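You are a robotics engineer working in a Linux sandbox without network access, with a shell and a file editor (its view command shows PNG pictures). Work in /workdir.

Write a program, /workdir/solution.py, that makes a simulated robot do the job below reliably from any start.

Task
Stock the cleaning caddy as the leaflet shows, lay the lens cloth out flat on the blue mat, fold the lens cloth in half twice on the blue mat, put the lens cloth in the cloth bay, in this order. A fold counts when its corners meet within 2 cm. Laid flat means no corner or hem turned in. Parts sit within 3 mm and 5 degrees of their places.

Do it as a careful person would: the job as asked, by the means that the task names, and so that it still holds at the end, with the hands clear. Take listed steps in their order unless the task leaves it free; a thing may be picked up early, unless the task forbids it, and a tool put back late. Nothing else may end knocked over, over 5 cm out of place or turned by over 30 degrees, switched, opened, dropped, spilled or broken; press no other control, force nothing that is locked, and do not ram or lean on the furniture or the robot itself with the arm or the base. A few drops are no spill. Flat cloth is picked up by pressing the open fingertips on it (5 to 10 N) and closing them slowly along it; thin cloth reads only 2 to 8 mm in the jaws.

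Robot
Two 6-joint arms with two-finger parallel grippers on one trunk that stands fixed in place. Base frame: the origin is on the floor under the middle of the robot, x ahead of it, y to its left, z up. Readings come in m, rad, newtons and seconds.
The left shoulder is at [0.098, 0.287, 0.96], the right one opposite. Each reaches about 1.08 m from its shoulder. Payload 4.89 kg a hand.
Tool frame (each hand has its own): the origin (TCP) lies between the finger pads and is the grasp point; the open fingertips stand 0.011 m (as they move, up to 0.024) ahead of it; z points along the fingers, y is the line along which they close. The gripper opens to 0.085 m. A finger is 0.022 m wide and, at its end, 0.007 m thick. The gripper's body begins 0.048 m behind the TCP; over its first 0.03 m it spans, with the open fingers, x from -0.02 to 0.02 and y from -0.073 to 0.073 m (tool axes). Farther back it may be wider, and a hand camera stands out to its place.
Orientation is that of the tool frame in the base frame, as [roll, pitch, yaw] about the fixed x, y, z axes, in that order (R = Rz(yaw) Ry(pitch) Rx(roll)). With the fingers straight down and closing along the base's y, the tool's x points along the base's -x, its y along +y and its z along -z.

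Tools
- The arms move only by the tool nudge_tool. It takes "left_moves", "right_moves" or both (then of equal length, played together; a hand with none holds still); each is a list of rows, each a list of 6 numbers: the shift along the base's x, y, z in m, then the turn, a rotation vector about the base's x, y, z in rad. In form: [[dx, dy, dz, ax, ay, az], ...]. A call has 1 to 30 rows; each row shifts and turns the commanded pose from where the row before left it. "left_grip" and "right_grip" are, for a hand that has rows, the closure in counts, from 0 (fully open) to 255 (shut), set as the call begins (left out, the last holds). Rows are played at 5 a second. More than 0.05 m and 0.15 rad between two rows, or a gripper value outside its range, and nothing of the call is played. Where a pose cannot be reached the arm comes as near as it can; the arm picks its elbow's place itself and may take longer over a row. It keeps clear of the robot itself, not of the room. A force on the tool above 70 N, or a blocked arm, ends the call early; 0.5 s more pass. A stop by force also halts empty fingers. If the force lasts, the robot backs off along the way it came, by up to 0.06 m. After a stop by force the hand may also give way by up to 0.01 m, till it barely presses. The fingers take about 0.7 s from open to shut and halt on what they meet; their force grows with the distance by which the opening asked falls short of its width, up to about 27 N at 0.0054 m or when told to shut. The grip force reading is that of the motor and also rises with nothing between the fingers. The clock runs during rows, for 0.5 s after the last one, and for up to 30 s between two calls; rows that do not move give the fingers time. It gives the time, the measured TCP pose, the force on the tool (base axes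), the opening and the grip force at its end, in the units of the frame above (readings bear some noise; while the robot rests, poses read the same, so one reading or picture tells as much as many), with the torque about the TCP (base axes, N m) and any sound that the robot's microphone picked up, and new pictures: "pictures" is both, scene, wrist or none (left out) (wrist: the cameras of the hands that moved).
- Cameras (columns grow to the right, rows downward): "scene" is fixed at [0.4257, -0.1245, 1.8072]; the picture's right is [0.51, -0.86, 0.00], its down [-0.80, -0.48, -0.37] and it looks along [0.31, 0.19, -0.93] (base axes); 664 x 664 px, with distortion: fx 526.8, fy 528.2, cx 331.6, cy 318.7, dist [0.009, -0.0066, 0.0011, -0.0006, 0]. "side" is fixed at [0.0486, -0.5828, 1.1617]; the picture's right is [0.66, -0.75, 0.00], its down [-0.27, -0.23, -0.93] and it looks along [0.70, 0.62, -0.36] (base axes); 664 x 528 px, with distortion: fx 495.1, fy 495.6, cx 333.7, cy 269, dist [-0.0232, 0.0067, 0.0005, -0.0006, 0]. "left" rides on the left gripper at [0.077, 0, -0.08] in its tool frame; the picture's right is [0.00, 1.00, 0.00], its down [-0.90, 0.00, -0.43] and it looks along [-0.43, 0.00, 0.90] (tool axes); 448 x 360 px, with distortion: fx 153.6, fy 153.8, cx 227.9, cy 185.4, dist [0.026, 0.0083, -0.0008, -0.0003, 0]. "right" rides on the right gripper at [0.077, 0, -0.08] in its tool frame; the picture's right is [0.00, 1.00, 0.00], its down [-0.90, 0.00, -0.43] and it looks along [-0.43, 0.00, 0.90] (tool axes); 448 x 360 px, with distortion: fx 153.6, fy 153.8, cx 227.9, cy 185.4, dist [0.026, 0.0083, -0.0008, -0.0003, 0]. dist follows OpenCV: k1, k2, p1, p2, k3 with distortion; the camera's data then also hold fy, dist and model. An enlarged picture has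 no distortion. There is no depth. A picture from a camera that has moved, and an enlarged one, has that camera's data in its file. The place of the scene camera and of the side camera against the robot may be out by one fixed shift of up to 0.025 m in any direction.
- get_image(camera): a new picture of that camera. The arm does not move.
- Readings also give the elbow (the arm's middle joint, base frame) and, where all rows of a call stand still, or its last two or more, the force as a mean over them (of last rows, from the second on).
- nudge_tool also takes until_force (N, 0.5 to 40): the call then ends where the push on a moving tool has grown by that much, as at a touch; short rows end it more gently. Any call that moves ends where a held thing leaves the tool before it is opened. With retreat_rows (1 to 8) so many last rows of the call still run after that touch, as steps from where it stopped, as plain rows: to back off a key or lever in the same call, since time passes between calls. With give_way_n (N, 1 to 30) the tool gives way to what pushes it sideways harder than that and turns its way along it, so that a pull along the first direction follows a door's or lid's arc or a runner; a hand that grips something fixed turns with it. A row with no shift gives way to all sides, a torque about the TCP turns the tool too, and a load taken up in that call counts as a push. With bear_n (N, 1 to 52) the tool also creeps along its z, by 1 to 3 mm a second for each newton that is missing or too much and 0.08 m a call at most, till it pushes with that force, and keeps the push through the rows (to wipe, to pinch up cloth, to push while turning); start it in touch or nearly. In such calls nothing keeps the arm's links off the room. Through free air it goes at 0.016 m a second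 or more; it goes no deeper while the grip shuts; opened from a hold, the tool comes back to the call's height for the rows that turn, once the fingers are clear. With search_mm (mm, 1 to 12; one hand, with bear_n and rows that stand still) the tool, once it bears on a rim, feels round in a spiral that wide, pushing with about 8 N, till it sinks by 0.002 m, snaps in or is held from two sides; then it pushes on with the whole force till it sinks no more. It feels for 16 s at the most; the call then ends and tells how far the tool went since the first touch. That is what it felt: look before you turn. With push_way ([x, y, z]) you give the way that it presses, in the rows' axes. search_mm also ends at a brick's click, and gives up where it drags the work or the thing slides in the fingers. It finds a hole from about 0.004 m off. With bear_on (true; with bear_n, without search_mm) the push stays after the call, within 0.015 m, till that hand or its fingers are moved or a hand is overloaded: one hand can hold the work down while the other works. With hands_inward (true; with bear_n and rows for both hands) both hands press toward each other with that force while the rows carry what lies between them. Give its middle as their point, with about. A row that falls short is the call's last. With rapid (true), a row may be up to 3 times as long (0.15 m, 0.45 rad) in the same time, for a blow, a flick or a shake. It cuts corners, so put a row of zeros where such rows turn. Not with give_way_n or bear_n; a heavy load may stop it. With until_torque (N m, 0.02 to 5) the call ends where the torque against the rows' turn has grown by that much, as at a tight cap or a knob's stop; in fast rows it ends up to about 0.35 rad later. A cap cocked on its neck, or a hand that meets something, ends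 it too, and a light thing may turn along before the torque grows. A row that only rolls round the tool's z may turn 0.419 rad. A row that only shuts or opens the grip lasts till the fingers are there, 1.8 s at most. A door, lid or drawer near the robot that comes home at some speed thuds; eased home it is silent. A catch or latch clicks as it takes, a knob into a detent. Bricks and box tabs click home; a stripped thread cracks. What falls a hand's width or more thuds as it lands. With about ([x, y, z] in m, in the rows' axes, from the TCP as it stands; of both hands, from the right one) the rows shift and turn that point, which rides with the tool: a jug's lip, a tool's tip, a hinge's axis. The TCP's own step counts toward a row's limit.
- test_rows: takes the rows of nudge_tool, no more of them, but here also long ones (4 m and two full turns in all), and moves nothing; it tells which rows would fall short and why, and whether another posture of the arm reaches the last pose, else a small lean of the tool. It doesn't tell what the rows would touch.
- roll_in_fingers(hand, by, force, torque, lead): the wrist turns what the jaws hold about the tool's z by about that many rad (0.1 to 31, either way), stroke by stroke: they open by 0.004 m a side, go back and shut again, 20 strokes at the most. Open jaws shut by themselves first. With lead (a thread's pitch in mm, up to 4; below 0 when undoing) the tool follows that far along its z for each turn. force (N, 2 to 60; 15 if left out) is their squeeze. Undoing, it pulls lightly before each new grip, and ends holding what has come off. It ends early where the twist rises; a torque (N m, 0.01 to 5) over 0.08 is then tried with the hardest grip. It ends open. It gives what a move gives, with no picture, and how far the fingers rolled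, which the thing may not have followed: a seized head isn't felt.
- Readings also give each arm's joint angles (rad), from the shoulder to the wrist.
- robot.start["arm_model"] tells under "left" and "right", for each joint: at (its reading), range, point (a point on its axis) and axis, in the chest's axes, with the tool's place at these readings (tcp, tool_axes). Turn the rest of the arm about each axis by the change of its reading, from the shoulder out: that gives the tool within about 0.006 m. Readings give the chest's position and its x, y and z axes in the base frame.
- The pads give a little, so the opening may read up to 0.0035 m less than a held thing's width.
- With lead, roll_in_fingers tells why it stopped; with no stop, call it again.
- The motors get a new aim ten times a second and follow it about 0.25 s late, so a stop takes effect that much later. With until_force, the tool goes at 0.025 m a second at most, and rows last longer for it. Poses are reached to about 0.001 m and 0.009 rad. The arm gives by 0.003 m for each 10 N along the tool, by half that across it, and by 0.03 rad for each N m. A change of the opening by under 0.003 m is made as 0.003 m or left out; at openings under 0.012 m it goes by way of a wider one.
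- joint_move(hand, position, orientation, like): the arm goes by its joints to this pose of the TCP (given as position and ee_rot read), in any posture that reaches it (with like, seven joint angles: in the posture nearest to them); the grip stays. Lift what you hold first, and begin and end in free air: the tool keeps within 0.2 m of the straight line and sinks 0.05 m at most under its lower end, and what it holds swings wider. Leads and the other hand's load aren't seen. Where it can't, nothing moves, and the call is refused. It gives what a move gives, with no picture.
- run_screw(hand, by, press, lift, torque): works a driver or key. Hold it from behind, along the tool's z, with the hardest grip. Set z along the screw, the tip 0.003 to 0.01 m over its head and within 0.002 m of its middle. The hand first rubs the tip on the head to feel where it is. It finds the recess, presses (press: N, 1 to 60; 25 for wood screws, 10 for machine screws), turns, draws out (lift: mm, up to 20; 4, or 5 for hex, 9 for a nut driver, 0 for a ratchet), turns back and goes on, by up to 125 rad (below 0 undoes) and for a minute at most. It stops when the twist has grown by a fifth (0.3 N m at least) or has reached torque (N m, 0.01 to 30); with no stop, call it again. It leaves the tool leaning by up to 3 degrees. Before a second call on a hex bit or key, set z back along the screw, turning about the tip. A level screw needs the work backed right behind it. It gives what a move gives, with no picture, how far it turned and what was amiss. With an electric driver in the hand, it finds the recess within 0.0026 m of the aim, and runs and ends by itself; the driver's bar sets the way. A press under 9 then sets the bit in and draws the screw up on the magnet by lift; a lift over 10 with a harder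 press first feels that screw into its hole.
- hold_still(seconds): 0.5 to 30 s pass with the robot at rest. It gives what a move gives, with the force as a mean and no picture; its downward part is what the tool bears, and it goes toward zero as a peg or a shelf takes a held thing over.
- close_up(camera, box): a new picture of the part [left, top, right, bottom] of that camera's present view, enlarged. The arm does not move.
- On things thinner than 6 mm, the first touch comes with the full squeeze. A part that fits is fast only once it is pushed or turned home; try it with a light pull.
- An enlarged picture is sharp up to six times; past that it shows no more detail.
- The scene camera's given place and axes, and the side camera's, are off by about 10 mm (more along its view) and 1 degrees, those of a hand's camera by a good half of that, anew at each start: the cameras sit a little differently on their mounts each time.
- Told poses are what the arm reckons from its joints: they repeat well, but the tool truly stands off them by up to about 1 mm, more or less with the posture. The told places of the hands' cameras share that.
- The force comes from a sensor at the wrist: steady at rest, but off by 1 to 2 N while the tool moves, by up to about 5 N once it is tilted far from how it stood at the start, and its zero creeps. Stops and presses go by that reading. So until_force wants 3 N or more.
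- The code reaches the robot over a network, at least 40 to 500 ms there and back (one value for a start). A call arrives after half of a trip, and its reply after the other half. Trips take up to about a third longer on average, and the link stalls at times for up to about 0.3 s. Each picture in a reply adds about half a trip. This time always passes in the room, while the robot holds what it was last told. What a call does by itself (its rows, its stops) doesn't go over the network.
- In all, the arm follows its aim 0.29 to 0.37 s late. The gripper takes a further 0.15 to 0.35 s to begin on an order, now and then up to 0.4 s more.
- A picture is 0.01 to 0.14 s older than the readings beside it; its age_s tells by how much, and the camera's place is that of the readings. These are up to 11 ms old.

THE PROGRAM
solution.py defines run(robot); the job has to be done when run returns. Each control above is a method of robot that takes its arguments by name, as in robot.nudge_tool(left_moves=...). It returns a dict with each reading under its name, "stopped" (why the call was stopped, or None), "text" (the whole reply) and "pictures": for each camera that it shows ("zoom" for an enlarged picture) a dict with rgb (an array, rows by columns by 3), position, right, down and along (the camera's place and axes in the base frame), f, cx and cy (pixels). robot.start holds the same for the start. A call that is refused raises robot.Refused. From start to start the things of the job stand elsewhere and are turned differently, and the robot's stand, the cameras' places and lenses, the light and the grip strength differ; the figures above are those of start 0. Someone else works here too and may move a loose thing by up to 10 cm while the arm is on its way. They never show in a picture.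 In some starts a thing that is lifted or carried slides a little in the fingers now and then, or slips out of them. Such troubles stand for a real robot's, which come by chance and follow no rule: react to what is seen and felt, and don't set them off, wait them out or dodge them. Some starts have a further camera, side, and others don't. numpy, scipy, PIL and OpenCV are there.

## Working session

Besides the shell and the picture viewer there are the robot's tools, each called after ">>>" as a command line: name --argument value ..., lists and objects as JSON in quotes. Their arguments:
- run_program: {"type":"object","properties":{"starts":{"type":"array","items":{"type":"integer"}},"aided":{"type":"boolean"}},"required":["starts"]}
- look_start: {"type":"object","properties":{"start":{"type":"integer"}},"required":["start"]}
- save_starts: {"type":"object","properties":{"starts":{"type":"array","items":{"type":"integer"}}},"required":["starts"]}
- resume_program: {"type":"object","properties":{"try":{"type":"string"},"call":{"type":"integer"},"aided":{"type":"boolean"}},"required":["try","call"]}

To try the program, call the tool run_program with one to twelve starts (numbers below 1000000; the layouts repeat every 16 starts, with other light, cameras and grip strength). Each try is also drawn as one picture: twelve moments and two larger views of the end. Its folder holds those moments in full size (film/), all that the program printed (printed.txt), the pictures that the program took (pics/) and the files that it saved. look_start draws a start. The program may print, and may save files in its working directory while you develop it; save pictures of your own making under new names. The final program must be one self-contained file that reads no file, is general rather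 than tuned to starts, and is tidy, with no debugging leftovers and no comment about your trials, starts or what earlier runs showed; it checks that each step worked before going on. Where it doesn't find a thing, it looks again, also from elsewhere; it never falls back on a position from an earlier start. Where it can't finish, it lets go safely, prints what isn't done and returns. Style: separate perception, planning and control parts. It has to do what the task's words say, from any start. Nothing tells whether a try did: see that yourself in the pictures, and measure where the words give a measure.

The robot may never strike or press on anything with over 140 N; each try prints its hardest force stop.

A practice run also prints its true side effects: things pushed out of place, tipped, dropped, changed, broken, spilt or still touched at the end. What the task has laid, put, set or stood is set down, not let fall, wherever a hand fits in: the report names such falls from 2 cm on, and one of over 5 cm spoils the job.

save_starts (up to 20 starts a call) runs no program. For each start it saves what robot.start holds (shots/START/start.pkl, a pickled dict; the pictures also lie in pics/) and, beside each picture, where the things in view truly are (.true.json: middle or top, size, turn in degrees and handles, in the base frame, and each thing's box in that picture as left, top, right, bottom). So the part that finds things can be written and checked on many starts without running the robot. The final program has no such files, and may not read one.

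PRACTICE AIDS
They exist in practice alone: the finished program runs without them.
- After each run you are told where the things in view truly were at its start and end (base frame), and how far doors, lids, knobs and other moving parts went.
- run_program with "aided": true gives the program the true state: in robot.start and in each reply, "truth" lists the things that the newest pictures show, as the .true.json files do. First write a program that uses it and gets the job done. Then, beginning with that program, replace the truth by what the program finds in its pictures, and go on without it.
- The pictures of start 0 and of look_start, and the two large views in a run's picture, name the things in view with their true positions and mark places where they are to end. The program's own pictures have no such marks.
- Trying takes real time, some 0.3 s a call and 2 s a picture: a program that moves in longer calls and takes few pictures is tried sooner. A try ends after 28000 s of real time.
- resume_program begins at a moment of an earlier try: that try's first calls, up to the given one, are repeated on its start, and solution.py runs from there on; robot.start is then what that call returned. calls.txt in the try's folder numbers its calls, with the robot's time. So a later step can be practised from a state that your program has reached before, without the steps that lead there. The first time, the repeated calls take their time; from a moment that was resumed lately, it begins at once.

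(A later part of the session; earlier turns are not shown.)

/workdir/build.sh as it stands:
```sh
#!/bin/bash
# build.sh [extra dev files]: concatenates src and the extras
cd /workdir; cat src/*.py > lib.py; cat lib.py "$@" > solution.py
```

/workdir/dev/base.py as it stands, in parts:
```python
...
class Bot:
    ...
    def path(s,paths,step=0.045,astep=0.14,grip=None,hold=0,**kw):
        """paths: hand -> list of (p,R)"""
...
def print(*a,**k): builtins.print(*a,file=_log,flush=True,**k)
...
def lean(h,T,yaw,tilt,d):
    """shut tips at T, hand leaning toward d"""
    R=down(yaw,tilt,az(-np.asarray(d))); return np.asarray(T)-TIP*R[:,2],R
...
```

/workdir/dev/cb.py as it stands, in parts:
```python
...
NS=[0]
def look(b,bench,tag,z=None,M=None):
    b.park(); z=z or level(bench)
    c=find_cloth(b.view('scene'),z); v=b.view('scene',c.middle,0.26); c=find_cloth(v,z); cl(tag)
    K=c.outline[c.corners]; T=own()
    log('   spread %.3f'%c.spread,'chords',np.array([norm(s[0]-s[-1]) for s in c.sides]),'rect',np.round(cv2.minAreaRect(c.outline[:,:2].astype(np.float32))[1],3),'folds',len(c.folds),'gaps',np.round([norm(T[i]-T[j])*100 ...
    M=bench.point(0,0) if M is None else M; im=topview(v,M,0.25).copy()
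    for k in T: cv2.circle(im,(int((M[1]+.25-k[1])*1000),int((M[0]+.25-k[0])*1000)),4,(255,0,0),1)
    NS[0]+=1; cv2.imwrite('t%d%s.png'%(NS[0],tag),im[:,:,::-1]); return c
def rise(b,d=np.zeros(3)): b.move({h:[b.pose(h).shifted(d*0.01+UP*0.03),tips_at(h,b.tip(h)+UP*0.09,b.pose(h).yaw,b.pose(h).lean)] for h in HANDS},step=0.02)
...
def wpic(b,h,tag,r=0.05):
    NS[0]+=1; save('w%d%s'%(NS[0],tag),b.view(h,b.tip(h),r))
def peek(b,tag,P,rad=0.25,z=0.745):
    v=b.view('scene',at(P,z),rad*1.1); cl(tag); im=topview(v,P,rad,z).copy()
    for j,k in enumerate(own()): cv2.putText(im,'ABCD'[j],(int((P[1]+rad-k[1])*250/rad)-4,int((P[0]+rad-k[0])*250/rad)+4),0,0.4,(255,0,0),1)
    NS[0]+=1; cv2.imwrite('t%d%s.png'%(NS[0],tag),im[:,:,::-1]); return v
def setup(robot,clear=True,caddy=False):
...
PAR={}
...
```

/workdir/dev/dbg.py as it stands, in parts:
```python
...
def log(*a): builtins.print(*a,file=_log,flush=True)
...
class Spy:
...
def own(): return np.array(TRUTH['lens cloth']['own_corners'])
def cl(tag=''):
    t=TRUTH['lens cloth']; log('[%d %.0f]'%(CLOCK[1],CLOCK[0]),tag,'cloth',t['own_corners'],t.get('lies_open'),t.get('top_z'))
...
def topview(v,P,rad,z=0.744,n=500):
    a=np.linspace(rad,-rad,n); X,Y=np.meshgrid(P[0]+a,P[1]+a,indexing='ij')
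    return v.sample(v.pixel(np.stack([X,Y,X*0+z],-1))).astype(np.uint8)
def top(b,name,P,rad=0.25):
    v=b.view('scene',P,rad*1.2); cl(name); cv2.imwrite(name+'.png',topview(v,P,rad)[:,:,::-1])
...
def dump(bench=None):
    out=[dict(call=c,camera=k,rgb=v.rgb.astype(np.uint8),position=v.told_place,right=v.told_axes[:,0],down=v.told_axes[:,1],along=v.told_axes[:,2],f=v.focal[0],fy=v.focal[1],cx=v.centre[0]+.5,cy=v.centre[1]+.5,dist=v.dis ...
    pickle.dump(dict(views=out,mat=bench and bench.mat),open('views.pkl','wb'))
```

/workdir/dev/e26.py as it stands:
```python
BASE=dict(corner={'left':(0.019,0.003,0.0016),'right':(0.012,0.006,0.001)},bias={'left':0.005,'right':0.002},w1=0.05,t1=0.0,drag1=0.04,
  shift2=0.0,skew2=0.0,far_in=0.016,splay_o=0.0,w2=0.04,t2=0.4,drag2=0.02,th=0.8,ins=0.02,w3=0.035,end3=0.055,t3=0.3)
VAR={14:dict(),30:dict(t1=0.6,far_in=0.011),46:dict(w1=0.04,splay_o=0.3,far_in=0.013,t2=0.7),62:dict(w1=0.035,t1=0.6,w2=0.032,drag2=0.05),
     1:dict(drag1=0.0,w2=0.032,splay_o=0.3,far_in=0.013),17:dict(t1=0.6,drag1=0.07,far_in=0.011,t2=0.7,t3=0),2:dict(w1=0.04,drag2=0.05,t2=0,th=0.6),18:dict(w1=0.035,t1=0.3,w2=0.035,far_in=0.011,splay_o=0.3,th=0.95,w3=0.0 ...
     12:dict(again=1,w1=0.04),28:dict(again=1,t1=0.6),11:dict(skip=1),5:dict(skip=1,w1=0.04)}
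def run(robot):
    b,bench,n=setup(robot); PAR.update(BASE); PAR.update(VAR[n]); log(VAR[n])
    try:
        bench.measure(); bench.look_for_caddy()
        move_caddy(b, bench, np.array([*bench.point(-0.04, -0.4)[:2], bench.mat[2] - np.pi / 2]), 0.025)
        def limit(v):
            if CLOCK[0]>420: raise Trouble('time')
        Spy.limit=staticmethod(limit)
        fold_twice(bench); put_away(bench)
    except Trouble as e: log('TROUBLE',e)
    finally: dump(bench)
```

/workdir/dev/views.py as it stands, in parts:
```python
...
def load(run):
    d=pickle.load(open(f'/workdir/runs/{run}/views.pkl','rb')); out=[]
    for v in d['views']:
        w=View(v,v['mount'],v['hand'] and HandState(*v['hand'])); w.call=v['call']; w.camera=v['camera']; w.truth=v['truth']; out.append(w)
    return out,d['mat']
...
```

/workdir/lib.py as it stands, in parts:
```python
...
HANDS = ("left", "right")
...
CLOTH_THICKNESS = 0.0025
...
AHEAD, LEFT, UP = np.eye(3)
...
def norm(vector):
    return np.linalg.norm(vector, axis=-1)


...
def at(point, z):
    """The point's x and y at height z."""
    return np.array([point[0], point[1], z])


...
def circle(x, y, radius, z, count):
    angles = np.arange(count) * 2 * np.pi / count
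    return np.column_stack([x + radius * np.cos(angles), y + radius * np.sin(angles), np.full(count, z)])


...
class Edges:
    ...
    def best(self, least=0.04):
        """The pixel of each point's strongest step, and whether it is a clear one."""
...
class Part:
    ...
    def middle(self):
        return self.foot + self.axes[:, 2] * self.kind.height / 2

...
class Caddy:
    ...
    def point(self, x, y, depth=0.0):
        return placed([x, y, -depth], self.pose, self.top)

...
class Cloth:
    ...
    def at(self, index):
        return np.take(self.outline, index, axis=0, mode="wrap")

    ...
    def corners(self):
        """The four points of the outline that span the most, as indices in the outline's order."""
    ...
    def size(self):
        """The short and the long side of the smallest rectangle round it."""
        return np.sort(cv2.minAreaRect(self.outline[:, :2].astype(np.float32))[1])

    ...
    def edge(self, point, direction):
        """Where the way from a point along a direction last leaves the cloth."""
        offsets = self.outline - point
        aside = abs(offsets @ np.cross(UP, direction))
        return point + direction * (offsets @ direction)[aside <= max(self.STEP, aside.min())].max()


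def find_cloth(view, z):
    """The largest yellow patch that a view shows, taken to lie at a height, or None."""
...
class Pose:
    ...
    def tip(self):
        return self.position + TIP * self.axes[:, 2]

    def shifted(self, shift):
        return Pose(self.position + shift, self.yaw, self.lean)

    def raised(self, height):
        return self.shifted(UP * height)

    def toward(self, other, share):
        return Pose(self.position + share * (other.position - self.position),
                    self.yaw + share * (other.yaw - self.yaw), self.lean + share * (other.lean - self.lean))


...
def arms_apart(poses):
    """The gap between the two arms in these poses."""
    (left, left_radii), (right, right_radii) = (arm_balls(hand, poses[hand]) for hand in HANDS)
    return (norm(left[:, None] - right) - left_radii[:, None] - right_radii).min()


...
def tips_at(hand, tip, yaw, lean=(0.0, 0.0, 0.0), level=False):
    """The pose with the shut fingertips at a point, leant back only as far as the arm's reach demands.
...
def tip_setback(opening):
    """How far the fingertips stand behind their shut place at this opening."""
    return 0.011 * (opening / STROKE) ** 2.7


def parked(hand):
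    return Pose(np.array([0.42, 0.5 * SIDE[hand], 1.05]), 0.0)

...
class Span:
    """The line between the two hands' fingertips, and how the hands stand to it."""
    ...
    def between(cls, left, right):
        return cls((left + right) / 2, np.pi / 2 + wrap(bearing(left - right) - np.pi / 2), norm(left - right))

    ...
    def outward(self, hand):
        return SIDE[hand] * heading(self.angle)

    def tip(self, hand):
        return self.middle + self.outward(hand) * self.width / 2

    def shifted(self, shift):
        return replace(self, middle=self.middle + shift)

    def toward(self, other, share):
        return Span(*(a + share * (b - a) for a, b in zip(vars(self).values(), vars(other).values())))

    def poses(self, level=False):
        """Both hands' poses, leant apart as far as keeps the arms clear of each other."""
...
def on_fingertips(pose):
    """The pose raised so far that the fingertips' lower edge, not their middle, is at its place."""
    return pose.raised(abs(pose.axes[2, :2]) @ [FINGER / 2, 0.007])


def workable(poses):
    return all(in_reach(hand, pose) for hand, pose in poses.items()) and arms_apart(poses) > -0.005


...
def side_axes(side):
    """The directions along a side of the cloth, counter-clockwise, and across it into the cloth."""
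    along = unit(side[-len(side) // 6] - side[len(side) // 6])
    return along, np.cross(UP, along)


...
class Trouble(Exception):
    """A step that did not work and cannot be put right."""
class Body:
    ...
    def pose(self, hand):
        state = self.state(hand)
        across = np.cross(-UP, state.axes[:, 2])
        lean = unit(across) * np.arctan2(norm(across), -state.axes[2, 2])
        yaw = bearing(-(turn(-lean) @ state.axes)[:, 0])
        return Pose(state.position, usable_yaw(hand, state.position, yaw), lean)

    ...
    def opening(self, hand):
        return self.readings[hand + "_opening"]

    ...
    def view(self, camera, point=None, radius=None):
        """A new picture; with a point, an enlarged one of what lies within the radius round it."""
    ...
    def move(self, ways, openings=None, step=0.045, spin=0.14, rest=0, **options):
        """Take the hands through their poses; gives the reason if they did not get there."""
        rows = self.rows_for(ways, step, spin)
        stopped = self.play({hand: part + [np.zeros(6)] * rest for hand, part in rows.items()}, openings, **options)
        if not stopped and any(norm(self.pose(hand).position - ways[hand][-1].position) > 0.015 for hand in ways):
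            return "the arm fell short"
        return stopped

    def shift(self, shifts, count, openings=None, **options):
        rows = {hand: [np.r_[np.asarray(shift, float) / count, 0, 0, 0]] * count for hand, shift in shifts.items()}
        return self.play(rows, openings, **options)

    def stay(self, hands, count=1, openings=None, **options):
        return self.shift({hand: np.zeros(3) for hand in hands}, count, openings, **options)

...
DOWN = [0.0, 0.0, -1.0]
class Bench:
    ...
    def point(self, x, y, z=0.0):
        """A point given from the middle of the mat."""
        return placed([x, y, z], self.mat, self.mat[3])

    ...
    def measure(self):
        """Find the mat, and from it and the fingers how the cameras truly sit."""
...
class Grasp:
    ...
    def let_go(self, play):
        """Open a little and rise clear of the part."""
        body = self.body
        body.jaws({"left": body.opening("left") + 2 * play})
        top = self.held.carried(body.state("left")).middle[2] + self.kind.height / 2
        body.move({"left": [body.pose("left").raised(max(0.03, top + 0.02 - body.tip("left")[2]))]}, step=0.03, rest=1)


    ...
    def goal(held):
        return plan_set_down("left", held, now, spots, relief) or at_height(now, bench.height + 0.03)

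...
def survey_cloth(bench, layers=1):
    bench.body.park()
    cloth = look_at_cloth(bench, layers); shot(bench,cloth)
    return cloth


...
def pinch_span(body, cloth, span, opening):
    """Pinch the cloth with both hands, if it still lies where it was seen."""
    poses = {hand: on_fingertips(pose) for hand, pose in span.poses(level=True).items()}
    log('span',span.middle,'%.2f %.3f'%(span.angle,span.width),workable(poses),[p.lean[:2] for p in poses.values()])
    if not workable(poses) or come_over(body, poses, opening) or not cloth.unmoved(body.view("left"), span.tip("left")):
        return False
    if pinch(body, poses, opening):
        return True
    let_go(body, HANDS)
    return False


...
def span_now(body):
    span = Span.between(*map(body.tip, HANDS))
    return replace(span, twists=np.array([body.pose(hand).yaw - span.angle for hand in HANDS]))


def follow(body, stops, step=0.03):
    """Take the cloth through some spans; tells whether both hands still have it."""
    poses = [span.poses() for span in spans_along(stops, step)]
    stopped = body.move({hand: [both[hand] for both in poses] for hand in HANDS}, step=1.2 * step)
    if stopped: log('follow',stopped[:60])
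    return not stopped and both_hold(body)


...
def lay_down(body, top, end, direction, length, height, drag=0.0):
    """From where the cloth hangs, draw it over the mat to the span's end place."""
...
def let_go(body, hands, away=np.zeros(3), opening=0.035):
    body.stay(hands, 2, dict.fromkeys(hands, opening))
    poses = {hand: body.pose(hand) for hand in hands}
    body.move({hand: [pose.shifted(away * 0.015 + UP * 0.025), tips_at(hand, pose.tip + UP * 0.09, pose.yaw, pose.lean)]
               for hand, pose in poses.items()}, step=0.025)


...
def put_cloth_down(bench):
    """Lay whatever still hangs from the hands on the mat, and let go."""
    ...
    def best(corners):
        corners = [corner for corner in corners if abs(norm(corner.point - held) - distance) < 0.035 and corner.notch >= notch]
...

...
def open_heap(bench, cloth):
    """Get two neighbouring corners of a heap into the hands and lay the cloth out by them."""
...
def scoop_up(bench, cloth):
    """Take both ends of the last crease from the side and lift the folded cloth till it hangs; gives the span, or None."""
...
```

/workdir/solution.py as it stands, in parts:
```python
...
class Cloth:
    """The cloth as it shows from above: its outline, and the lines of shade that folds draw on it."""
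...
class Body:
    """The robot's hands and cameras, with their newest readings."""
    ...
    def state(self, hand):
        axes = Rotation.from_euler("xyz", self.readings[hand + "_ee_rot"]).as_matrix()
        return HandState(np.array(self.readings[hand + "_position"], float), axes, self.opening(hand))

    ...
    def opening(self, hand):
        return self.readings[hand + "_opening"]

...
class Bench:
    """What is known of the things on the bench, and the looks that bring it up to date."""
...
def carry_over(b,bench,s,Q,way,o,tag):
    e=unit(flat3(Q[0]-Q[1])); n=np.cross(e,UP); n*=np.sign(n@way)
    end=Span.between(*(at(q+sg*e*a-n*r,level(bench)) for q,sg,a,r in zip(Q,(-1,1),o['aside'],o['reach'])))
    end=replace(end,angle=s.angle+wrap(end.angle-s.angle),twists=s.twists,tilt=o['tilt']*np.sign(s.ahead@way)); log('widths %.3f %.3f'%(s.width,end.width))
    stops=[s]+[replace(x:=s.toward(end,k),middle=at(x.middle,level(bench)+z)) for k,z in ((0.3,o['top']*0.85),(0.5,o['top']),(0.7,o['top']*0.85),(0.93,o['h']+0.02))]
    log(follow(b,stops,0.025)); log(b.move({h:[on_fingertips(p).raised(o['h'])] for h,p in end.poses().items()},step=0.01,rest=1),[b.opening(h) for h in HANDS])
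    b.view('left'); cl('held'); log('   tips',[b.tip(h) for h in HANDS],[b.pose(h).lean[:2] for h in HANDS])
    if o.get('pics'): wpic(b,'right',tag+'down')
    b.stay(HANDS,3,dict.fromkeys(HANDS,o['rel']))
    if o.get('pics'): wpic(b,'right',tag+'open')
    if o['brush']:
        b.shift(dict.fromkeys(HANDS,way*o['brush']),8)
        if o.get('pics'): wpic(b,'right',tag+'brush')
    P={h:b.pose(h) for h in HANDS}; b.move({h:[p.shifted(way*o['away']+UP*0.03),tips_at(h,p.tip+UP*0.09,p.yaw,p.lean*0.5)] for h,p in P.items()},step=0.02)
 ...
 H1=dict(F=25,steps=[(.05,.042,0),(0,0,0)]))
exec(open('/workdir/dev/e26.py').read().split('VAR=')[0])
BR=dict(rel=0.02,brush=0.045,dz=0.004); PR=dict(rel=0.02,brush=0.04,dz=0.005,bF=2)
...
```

```bash
cd /workdir; cat > dev/ch.py <<'E'
def level(bench,n=1): return bench.mat[3]+n*CLOTH_THICKNESS
def side_ends(cloth,direction):
    side=cloth.side(direction); along,inward=side_axes(side); ends=[]
    for end,way in ((side[0],along),(side[-1],-along)):
        beside=cloth.edge(end+way*0.03+inward*0.025,-way); ends.append(cloth.edge(beside+way*0.02,-inward)-way*0.02)
    return ends
def inset(span,aside,ahead):
    return replace(Span.between(*(span.tip(h)-span.outward(h)*a+span.ahead*d for h,a,d in zip(HANDS,np.broadcast_to(aside,2),np.broadcast_to(ahead,2)))),twists=span.twists,tilt=span.tilt,splay=span.splay)
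def travel(body,goals,openings=None,**k):
    now={h:body.pose(h) for h in HANDS}; best=None
    for order in ([HANDS],[('right',),('left',)],[('left',),('right',)]):
        P=dict(now); gaps=[]
        for hands in order:
            gaps+=[arms_apart({h:P[h].toward(goals[h],s) if h in hands else P[h] for h in HANDS}) for s in np.linspace(0.05,0.95,19)]; P.update({h:goals[h] for h in hands})
        score=min(min(gaps),0.01)-0.001*len(order)
        if best is None or score>best[0]: best=score,order
    log('   travel',best)
    for hands in best[1]:
        r=body.move({h:[goals[h]] for h in hands},openings and {h:openings[h] for h in hands},**k)
        if r: return r
def home(b):
    b.shift({h:UP*max(0.0,0.88-min(b.tip(k)[2] for k in HANDS)) for h in HANDS},3); travel(b,{h:parked(h) for h in HANDS})
def snap(b,bench,tag,n=1):
    home(b); c=find_cloth(b.view('scene'),level(bench,n)); v=b.view('scene',c.middle,0.27); c=find_cloth(v,level(bench,n)); T=own(); NS[0]+=1; cl(tag); gaps(tag)
    M=c.middle; r=0.2 if c.size[1]>0.22 else 0.12; im=topview(v,M,r).copy()
    for j,k in enumerate(T): cv2.circle(im,(int((M[1]+r-k[1])*250/r),int((M[0]+r-k[0])*250/r)),4,((255,0,0),(0,160,0),(0,0,0),(255,0,255))[j],1)
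    cv2.imwrite('t%d%s.png'%(NS[0],tag),im[:,:,::-1]); return c
def gaps(tag):
    T=own(); f=lambda v:'(%3.0f %3.0f %3.0f)'%tuple(v*1000)
    if norm(T[0]-T[1])>0.2: log('GAP %-8s'%tag,'D-A',f(T[3]-T[0]),'C-B',f(T[2]-T[1]))
    else: log('GAP %-8s'%tag,'D-A',f(T[3]-T[0]),'C-A',f(T[2]-T[0]),'B-A',f(T[1]-T[0]),'max xy %.0f xyz %.0f'%(norm((T[:,None]-T)[...,:2]).max()*1000,norm(T[:,None]-T).max()*1000))
def take(b,span,o,tag):
    """span: corners. o['steps'] = (inner,w,dip),(shift,w,dip)..."""
    inner,w,dip=o['steps'][0]
    if o['along']:
        s=replace(inset(span,inner-w/2,o['depth']),twists=np.array([-np.pi/2]*2),tilt=o['tilt0']); N={h:-s.outward(h) for h in HANDS}
    else:
        s=replace(inset(span,o['aside'],inner-w/2),splay=np.array(o['splay']),tilt=-dip); N=dict.fromkeys(HANDS,s.ahead)
    P={h:on_fingertips(p) for h,p in s.poses(True).items()}; log('span',s.middle,'%.2f %.3f'%(s.angle,s.width),workable(P),arms_apart(P))
    W=dict.fromkeys(HANDS,w); log(travel(b,{h:tips_at(h,p.tip+UP*0.08,p.yaw,p.lean) for h,p in P.items()},W))
    b.move({h:[p.raised(0.025),p.raised(0.004-tip_setback(w))] for h,p in P.items()},step=0.02); b.stay(HANDS,4,bear_n=o['F'],push_way=DOWN)
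    for d,w,_ in o['steps'][1:]:
        b.shift({h:N[h]*d for h in HANDS},max(2,int(d/0.006)+1),dict.fromkeys(HANDS,w),bear_n=o['F'],push_way=DOWN)
    n=span_now(b); n=replace(n,twists=s.twists,splay=s.splay,tilt=s.tilt); b.shift(dict.fromkeys(HANDS,UP*0.02),2); wpic(b,'right',tag+'R'); wpic(b,'left',tag+'L'); T=own()
    log('PINCH',[b.opening(h) for h in HANDS],'rel right tip B',np.round((T[1]-b.tip('right'))*1000),'C',np.round((T[2]-b.tip('right'))*1000),'left D',np.round((T[3]-b.tip('left'))*1000))
    return replace(n.shifted(UP*0.02),width=n.width+o['wider'])
def over(b,bench,s,goal,o,tag,layers):
    z=level(bench,layers); goal=replace(goal,middle=at(goal.middle,z),twists=s.twists,splay=s.splay)
    end=replace(inset(goal,o['aside_end'],-np.array(o['reach'])),tilt=o['tilt']); log('widths %.3f %.3f'%(s.width,end.width)); end=replace(end,width=s.width+np.clip(end.width-s.width,-0.005,0.004))
    stops=[s]+[replace(x:=s.toward(end,k),middle=at(x.middle,z+h)) for k,h in ((0.3,o['top']*0.85),(0.5,o['top']),(0.7,o['top']*0.85),(0.93,o['h']+0.02))]
    log(follow(b,stops[:3],0.025))
    if tag=='f1': peek(b,'mid',at(stops[2].middle,0),0.2,0.84)
    log(follow(b,stops[2:],0.025)); log(b.move({h:[on_fingertips(p).raised(o['h'])] for h,p in end.poses().items()},step=0.01,rest=1),[b.opening(h) for h in HANDS])
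    peek(b,'held',at(end.middle,0),0.2,0.75); log('   tips',[b.tip(h) for h in HANDS],[b.pose(h).lean[:2] for h in HANDS])
    b.stay(HANDS,3,dict.fromkeys(HANDS,o['rel'])); b.shift(dict.fromkeys(HANDS,UP*0.035),3); b.view('right'); gaps(tag+'rel')
    if o['iron']:
        g=replace(inset(goal,0.014,0),tilt=0.0); way=[g.shifted(g.ahead*a+UP*h).poses() for a,h in o['iron']]
        b.move({h:[on_fingertips(p[h]) for p in way[:-1]] for h in HANDS},dict.fromkeys(HANDS,0.0),step=0.015)
        b.move({h:[on_fingertips(way[-1][h])] for h in HANDS},step=0.006); b.stay(HANDS,3,bear_n=4,push_way=DOWN); b.shift(dict.fromkeys(HANDS,UP*0.03),3)
    return snap(b,bench,tag,layers)
def F1(b,bench,c,o):
    far=side_ends(c,AHEAD)[::-1]; T=own(); log('   seen',[np.round((p-T[j])*1000) for p,j in zip(side_ends(c,-AHEAD)+far,(3,2,0,1))])
    s=take(b,Span.between(*side_ends(c,-AHEAD)),o,'f1'); s1=s.shifted(UP*(o['hd']-0.02)); s2=s1.shifted(-AHEAD*o['drag']); log(follow(b,[s,s1,s2],0.02))
    v=peek(b,'drag',bench.point(-0.08,0)); c=find_cloth(v,level(bench)); T=own(); far2=side_ends(c,AHEAD)[::-1]; log('   far moved',[np.round((T[j]-p)*1000) for p,j in zip(far,(0,1))],'seen',[np.round((p-T[j])*1000) for p,j in zip(far2,(0,1))])
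    return over(b,bench,s2,Span.between(*T[[0,1]]),o,'f1',2)
def F2(b,bench,c,o):
    K,Q=side_ends(c,-LEFT),side_ends(c,LEFT)[::-1]; T=own(); log('   seen',[np.round((p-T[j])*1000) for p,j in ((K[1],1),(Q[1],0))])
    s=take(b,Span.between(*(at(k,level(bench)) for k in K)),o,'f2'); return over(b,bench,s,Span.between(*Q),o,'f2',4)
def F3(b,bench,c,o):
    PAR.update(o); top=scoop_up(bench,c)
    if top:
        b.view('right'); gaps('hang'); end=replace(top,middle=bench.point(-0.15,-0.1,2*CLOTH_THICKNESS),angle=np.pi/2,tilt=-o['t3']); way=-AHEAD
        o1=replace(end,middle=at(end.middle-way*(0.105+o['drag3']),top.middle[2]),tilt=0.0); follow(b,[top,o1],0.025); lay_down(b,o1,end,way,0.13,0.014,o['drag3']); let_go(b,HANDS,way*o['out3'],0.028)
        snap(b,bench,'f3',4)
IRON=((-0.03,0.035),(-0.03,0.025),(-0.016,0.017),(-0.008,0.002)); IRON2=((-0.008,0.035),(-0.008,0.002))
OX=dict(along=0,steps=[(.034,.045,0),(0,0,0)],aside=0.012,aside_end=0.012,splay=(0,0),F=7,wider=0.0,hd=0.03,drag=0.11,reach=0.034,tilt=0.0,top=0.10,h=0.008,rel=0.06,iron=IRON)
OL=dict(OX,along=1,steps=[(.034,.044,0),(.022,.044,0),(0,0,0)],depth=0.002,tilt0=0.0,aside_end=0.03,reach=0.015,tilt=0.4,rel=0.05)
O2=dict(OX,steps=[(.02,.04,.04),(.045,.04,.04),(0,0,.04)],aside=(0.024,0.016),aside_end=(0.024,0.016),splay=(0.45,0),reach=(0.04,0.045),top=0.11,h=0.008)
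O3=dict(th=0.8,ins=0.02,w3=0.045,t3=0.3,drag3=0.03,out3=0)
E
cat > dev/e29.py <<'E'
exec(open('/workdir/dev/e26.py').read().split('VAR=')[0])
B1=[(.018,.036,.09),(.036,.036,.09),(0,0,.09)]; B3=[(.014,.030,.08),(.032,.03,.08),(0,0,.08)]; B5=[(.018,.034,.05),(.034,.034,.05),(0,0,.05)]
VAR={1:(OL,{},{}),17:(dict(OL,tilt=0.0,depth=0.0),dict(steps=B1,reach=(.035,.036)),dict(drag3=0.0)),33:(dict(OL,tilt0=-0.45,depth=0.016,reach=0.025),dict(steps=B5,reach=(.035,.035),iron=IRON2),dict(th=0.6)),
     49:(dict(OX,hd=0.10,drag=0.08,wider=0.004),dict(steps=B3,reach=(.03,.031),aside=(0.03,0.014),aside_end=(0.03,0.014)),dict(t3=0.6,out3=1)),
     14:(dict(OL,depth=0.006,hd=0.08,drag=0.09,iron=IRON2),dict(tilt=0.3),dict(w3=0.035)),30:(dict(OL,steps=[(.028,.036,0),(.018,.036,0),(0,0,0)],aside_end=0.026,wider=0.003,tilt=0.6),dict(steps=B1,reach=(.035,.036),rel=0.04),dict(ins=0.028)),
     46:(dict(OX,steps=[(.028,.04,0),(0,0,0)],aside=0.006,aside_end=0.006,reach=0.03,iron=IRON2),dict(steps=B5,reach=(.035,.035),aside=(0.02,0.012),aside_end=(0.02,0.012)),dict(drag3=0.06)),
     62:(dict(OL,tilt0=-0.45,depth=0.014,reach=0.025,tilt=0.6,hd=0.08,drag=0.09),dict(h=0.016,iron=IRON2),dict(t3=0.0)),
     78:(dict(OX,hd=0.08,drag=0.09,tilt=0.5,aside=0.008,aside_end=0.008,wider=0.006),dict(steps=B5,reach=(.035,.035),top=0.13),dict(th=0.95,w3=0.04)),
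     2:(dict(OL,depth=0.004,wider=0.004),dict(steps=B5,reach=(.035,.035)),{}),18:(dict(OL,depth=0.0,hd=0.08,drag=0.10,h=0.016),{},dict(t3=0.6,drag3=0.06)),34:(OX,dict(steps=B1,reach=(.035,.036)),dict(t3=0.6,drag3=0.0))}
def run(robot):
    b,bench,n=setup(robot); PAR.update(BASE); o1,o2,o3=VAR[n]; log(VAR[n])
    try:
        bench.measure()
        def limit(v):
            if CLOCK[0]>330: raise Trouble('time')
        Spy.limit=staticmethod(limit)
        for _ in range(2):
            open_heap(bench,survey_cloth(bench)); put_cloth_down(bench); c=snap(b,bench,'r1')
            if c.spread>0.8: break
        else: return
        c=F1(b,bench,c,o1)
        if c.size[0]<0.2: c=F2(b,bench,c,dict(O2,**o2))
        if c.size[1]<0.2: F3(b,bench,c,dict(O3,**o3))
    except Trouble as e: log('TROUBLE',e)
    finally: dump(bench)
E
./build.sh dev/dbg.py dev/cb.py dev/ch.py dev/e29.py; python3 -m pyflakes solution.py 2>&1 | grep -v BASE | head; grep -n "^DOWN\|^def measure\|    def measure" -A0 lib.py; sed -n '/^class Bench/,/^def move_caddy/p' src/t_stock.py
```

```text
python3.13: No module named pyflakes
1530:DOWN = [0.0, 0.0, -1.0]
--
1579:    def measure(self):
class Bench:
    """What is known of the things on the bench, and the looks that bring it up to date."""

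    def __init__(self, body):
        self.body = body
        self.mat = None
        self.caddy = None
        self.loose = {}
        self.stocked = []
        self.fallen = set()
        self.heap = np.zeros((0, 3))

    @property
    def height(self):
        return self.mat[3] - MAT_THICKNESS

    def point(self, x, y, z=0.0):
        """A point given from the middle of the mat."""
        return placed([x, y, z], self.mat, self.mat[3])

    def on_bench(self, point):
        x, y, _ = local(point, self.mat)
        return -0.25 < x < 0.3 and abs(y) < 0.8

    def obstacles(self, without=None):
        parts = [*self.loose.values(), *map(self.caddy.seated, self.stocked)]
        return [part for part in parts if part.kind is not without]

    def floor(self, point):
        """The height of the bench or the mat at a point."""
        return self.mat[3] if abs(local(point, self.mat)[:2]).max() < MAT / 2 else self.height

    def relief(self, without=None):
        shapes = [points for part in self.obstacles(without) for _, points in part.pieces()]
        shapes += [placed(rectangle(0, 0, (MAT, MAT), 0), self.mat, self.mat[3]), placed(LEAFLET, self.mat, self.height),
                   placed(rectangle(0, 0, CADDY, 0), self.caddy.pose, self.caddy.top), self.heap]
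        return Relief(self.mat, filter(len, shapes))

    def free_spots(self, near, relief):
        """Level places with room round them, the nearest to a point first."""
        spots = [self.point(x, y) for x in np.arange(-0.1, 0.11, 0.025) for y in np.arange(-0.1, 0.56, 0.025)
                 if abs(y - MAT / 2) > 0.03]
        spots = [at(spot, self.floor(spot)) for spot in spots
                 if relief.lack(np.vstack([circle(*spot[:2], radius, spot[2] + 0.003, 24) for radius in (0.02, 0.045, 0.07)])) < 0]
        return sorted(spots, key=lambda spot: norm(spot - near))

    def measure(self):
        """Find the mat, and from it and the fingers how the cameras truly sit."""
        body = self.body
        for _ in range(3):
            body.park()
            self.mat = find_mat(body.view("scene"))
            if self.mat is None:
                continue
            views = [body.view("scene", self.point(0, 0), 0.3)]
            for x, y, z, yaw in ((-0.12, 0.22, 0.26, -1.4), (-0.1, 0.17, 0.22, 0.0), (-0.1, 0.14, 0.22, 1.4)):
                body.move({hand: [Pose(self.point(x, SIDE[hand] * y, z), SIDE[hand] * yaw)] for hand in HANDS},
                          {hand: STROKE for hand in HANDS}, rest=1)
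                views += [body.view(hand) for hand in HANDS]
            if calibrate(views, self.mat, body.mounts) > 0.12:
                return
        raise Trouble("the blue mat was not found")

    def look_for_caddy(self):
        body = self.body
        body.park()
        for attempt in range(3):
            rough = search_caddy(body.view("scene"), self.point(0, -0.25), (0.22, 0.45), self.mat[3] + CADDY_HEIGHT - 0.001, self.stocked)
            caddy = fit_caddy(rough, body.view("scene", rough.point(0, 0), 0.22), 0.004, self.stocked)
            if caddy.score > 0.7:
                self.caddy = caddy
                return
            view = self.look_down("right", self.point(-0.1, -0.2 * attempt))
            caddy = search_caddy(view, self.point(0, -0.25), (0.22, 0.45), rough.top, self.stocked)
            body.park()
            if caddy.score > 0.6:
                self.caddy = caddy
                return
        raise Trouble("the caddy was not found")

    def look_down(self, hand, point, yaw=np.pi * 0.9):
        """A hand's picture of the bench round a point, from high above it."""
        self.body.move({hand: [tips_at(hand, at(point, self.height + 0.25), SIDE[hand] * -yaw)]}, {hand: STROKE}, rest=1)
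        return self.body.view(hand)

    def check_caddy(self, view):
        """Bring the caddy's pose up to date from a hand's view; tells whether it was seen."""
        caddy = fit_caddy(self.caddy, view, 0.008, self.stocked)
        if caddy.score < 0.45:
            caddy = search_caddy(view, self.caddy.pose, (0.13, 0.13), self.caddy.top, self.stocked)
        if caddy.score >= 0.45:
            self.caddy = caddy
        return caddy.score >= 0.45

    def look_for_parts(self):
        """Find all parts that are not in their wells: by the scene camera, then from the hand."""
        body = self.body
        body.park()
        self.loose = {}
        for look in (lambda: body.view("scene", self.point(-0.02, 0.4), 0.3),
                     lambda: body.view("scene", self.point(0, 0), 0.3),
                     lambda: self.look_down("left", self.point(-0.1, 0.15)),
                     lambda: self.look_down("left", self.point(-0.1, 0.45)),
                     lambda: self.look_down("left", self.point(0.0, 0.3), 0.0)):
            view = look()
            self.find_parts([kind for kind in KINDS if kind not in self.stocked and kind not in self.loose], view)
            if len(self.loose) + len(self.stocked) == len(KINDS):
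                return

    def find_parts(self, kinds, view):
        """Search a view for parts, the plainest first, each keeping the others off its place."""
        for kind in sorted(kinds, key=lambda kind: (kind in self.fallen, sum(colour == "white" for colour, _ in kind.pieces))):
            others = self.obstacles(kind)

            def free(spot, in_caddy):
                return (self.on_bench(spot) and (caddy_gap(self.caddy.pose, spot[None]) < 0) == in_caddy
                        and all(part.distance(at(spot, part.middle[2])) > 0.008 for part in others))

            ways = [(self.height, False, False)]
            if kind in self.fallen:
                ways += [(self.height, False, True), *product((self.caddy.top, self.caddy.top - WELL_DEPTH), [True], (False, True))]
            parts = [search(kind, view, floor, partial(free, in_caddy=in_caddy), lying) for floor, in_caddy, lying in ways]
            part = min(filter(None, parts), key=worst_last, default=None)
            if part and part.score > SURE:
                beside = caddy_gap(self.caddy.pose, part.middle[None]) > 0
                self.loose[kind] = replace(part, foot=part.foot + UP * beside * (self.floor(part.middle) - self.height))
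                err(self.loose[kind],'found')

    def look_for_heap(self):
        view = self.body.view("scene")
        outlines = blobs(view.likeness("yellow") > 0.6, 300)
        if outlines:
            self.heap = view.on_plane(outlines[0], self.height + 0.008) + UP * 0.008


# ---------------------------------------------------------------- the job: stocking the caddy

def at_height(pose, z):
    return pose.raised(z - pose.position[2])


def move_caddy(body, bench, goal, slack):
```

```bash
cd /workdir; ls *.py dev/ | tr '\n' ' '; grep -l "def nudge_tool" *.py dev/*.py
```

```text
gaps.py lib.py m.py mg.py mt.py mw.py solution.py  dev/: base.py cb.py cc.py cf.py cg.py ch.py dbg.py e1.py e10.py e11.py e12.py e13.py e14.py e15.py e16.py e17.py e18.py e19.py e2.py e20.py e21.py e22.py e23.py e24.py e25.py e26.py e27.py e28.py e29.py e3.py e4.py e5.py e6.py e7.py e8.py e9.py show1.py t1.py t10.py t11.py t12.py t13.py t14.py t15.py t16.py t17.py t18.py t19.py t2.py t20.py t21.py t22.py t3.py t4.py t5.py t6.py t7.py t8.py t9.py views.py 
```

```bash
cd /workdir; cat > fake.py <<'E'
"""kinematic dry run: from fake import *"""
import pickle,numpy as np,os
from scipy.spatial.transform import Rotation as R
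class Fake:
    class Refused(Exception): pass
    def __init__(s,run):
        s.V=pickle.load(open(f'/workdir/runs/{run}/views.pkl','rb'))['views']; s.p={'left':np.array([.42,.5,1.05]),'right':np.array([.42,-.5,1.05])}
        s.R={h:np.diag([-1.,1,-1]) for h in s.p}; s.o={h:.085 for h in s.p}; s.t=0; s.cur=None; s.start=s.reply(); s.trace=[]
    def reply(s,**k):
        d=dict(clock=s.t,stopped=None,text='',**k)
        for h in s.p: d.update({h+'_position':s.p[h].tolist(),h+'_ee_rot':R.from_matrix(s.R[h]).as_euler('xyz').tolist(),h+'_opening':s.o[h],h+'_force':[0,0,0]})
        if s.cur: d['truth']=list(s.cur['truth'].values())
        return d
    def nudge_tool(s,**k):
        n=0
        for h in s.p:
            rows=k.get(h+'_moves') or []; n=max(n,len(rows)); assert len(rows)<=30; f=3 if k.get('rapid') else 1
            for r in rows:
                r=np.array(r); assert np.linalg.norm(r[:3])<=.05*f and np.linalg.norm(r[3:])<=.15*f+(0.27 if abs(r[3:5]).max()<1e-3 else 0),r
                s.p[h]=s.p[h]+r[:3]; s.R[h]=R.from_rotvec(r[3:]).as_matrix()@s.R[h]
            if h+'_grip' in k: assert rows; s.o[h]=max(.0035,.085*(1-k[h+'_grip']/255))
        assert n; s.t+=n*.2+.8; s.trace.append((dict(s.p),dict(s.R))); return s.reply()
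    def pic(s,camera):
        return s.cur if s.cur and s.cur['camera']==camera else next(v for v in s.V if v['camera']==camera)
    def get_image(s,camera): return s.reply(pictures={camera:s.pic(camera)})
    def close_up(s,camera,box): return s.reply(pictures={'zoom':s.pic(camera)})
E
mkdir -p /tmp/dry_start1; cd /tmp/dry_start1; python3 - <<'E'
import sys; sys.path.insert(0,'/workdir')
from fake import *
import solution as S
f=Fake('035_start78'); Z=[v for v in f.V if v['camera']=='scene']; print([(v['call'],round(v['f'])) for v in Z])
for n,(o1,o2,o3) in S.VAR.items():
    f=Fake('035_start78'); Z=[v for v in f.V if v['camera']=='scene']
    f.cur=Z[-1]; b=S.Body(S.Spy(f)); bench=S.Bench(b); bench.mat=np.array([.818,-.075,0,.742]); S.PAR.update(S.BASE)
    S.Cloth.unmoved=lambda *a:True
    f.cur=[v for v in Z if v['call']<90][-2]; c=S.snap(b,bench,'r1'); S.F1(b,bench,c,o1)
    f.cur=[v for v in Z if v['call']<100][-1]; c=S.snap(b,bench,'r1'); S.F2(b,bench,c,dict(S.O2,**o2))
    f.cur=Z[-1]; c=S.snap(b,bench,'r1'); S.F3(b,bench,c,dict(S.O3,**o3)); print(n,f.t)
E
grep -E "span|travel|widths|seen" log.txt | head -24
```

```text
[(1, 510), (5, 510), (31, 510), (32, 1223), (43, 510), (44, 1461), (63, 510), (64, 1449), (81, 510), (89, 510), (97, 510), (98, 1319), (111, 510), (132, 510), (133, 1356)]
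1 106.80000000000005
17 106.40000000000006
33 106.40000000000005
49 105.40000000000005
14 107.00000000000006
30 106.20000000000005
46 100.40000000000003
62 106.60000000000005
78 105.20000000000006
2 106.40000000000006
18 107.80000000000005
34 105.20000000000005
   travel (0.009000000000000001, [('left', 'right')])
   seen [array([ -8., -26.,   1.]), array([ -2., -23.,  -1.]), array([-10., -31.,  -6.]), array([-66., -31.,  -2.])]
span [ 0.6533 -0.0971  0.7445] 1.56 0.269 True 0.1190218114088433
   travel (0.009000000000000001, [('left', 'right')])
   far moved [array([10., 31.,  6.]), array([66., 31.,  2.])] seen [array([-10., -31.,  -6.]), array([-66., -31.,  -2.])]
widths 0.225 0.230
   travel (0.009000000000000001, [('left', 'right')])
   travel (0.009000000000000001, [('left', 'right')])
   seen [array([  4., -20.,   0.]), array([-10., -20.,  -5.])]
span [ 0.7601 -0.2473  0.7445] 3.20 0.110 True 0.013440878111602536
   travel (0.008, [('right',), ('left',)])
widths 0.111 0.100
   travel (0.009000000000000001, [('left', 'right')])
   travel (0.009000000000000001, [('left', 'right')])
   travel (0.009000000000000001, [('left', 'right')])
   travel (0.009000000000000001, [('left', 'right')])
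   seen [array([ -8., -26.,   1.]), array([ -2., -23.,  -1.]), array([-10., -31.,  -6.]), array([-66., -31.,  -2.])]
span [ 0.6513 -0.0971  0.7445] 1.56 0.269 True 0.11902181140884335
   travel (0.009000000000000001, [('left', 'right')])
   far moved [array([10., 31.,  6.]), array([66., 31.,  2.])] seen [array([-10., -31.,  -6.]), array([-66., -31.,  -2.])]
widths 0.225 0.230
   travel (0.009000000000000001, [('left', 'right')])
   travel (0.009000000000000001, [('left', 'right')])
   seen [array([  4., -20.,   0.]), array([-10., -20.,  -5.])]
```

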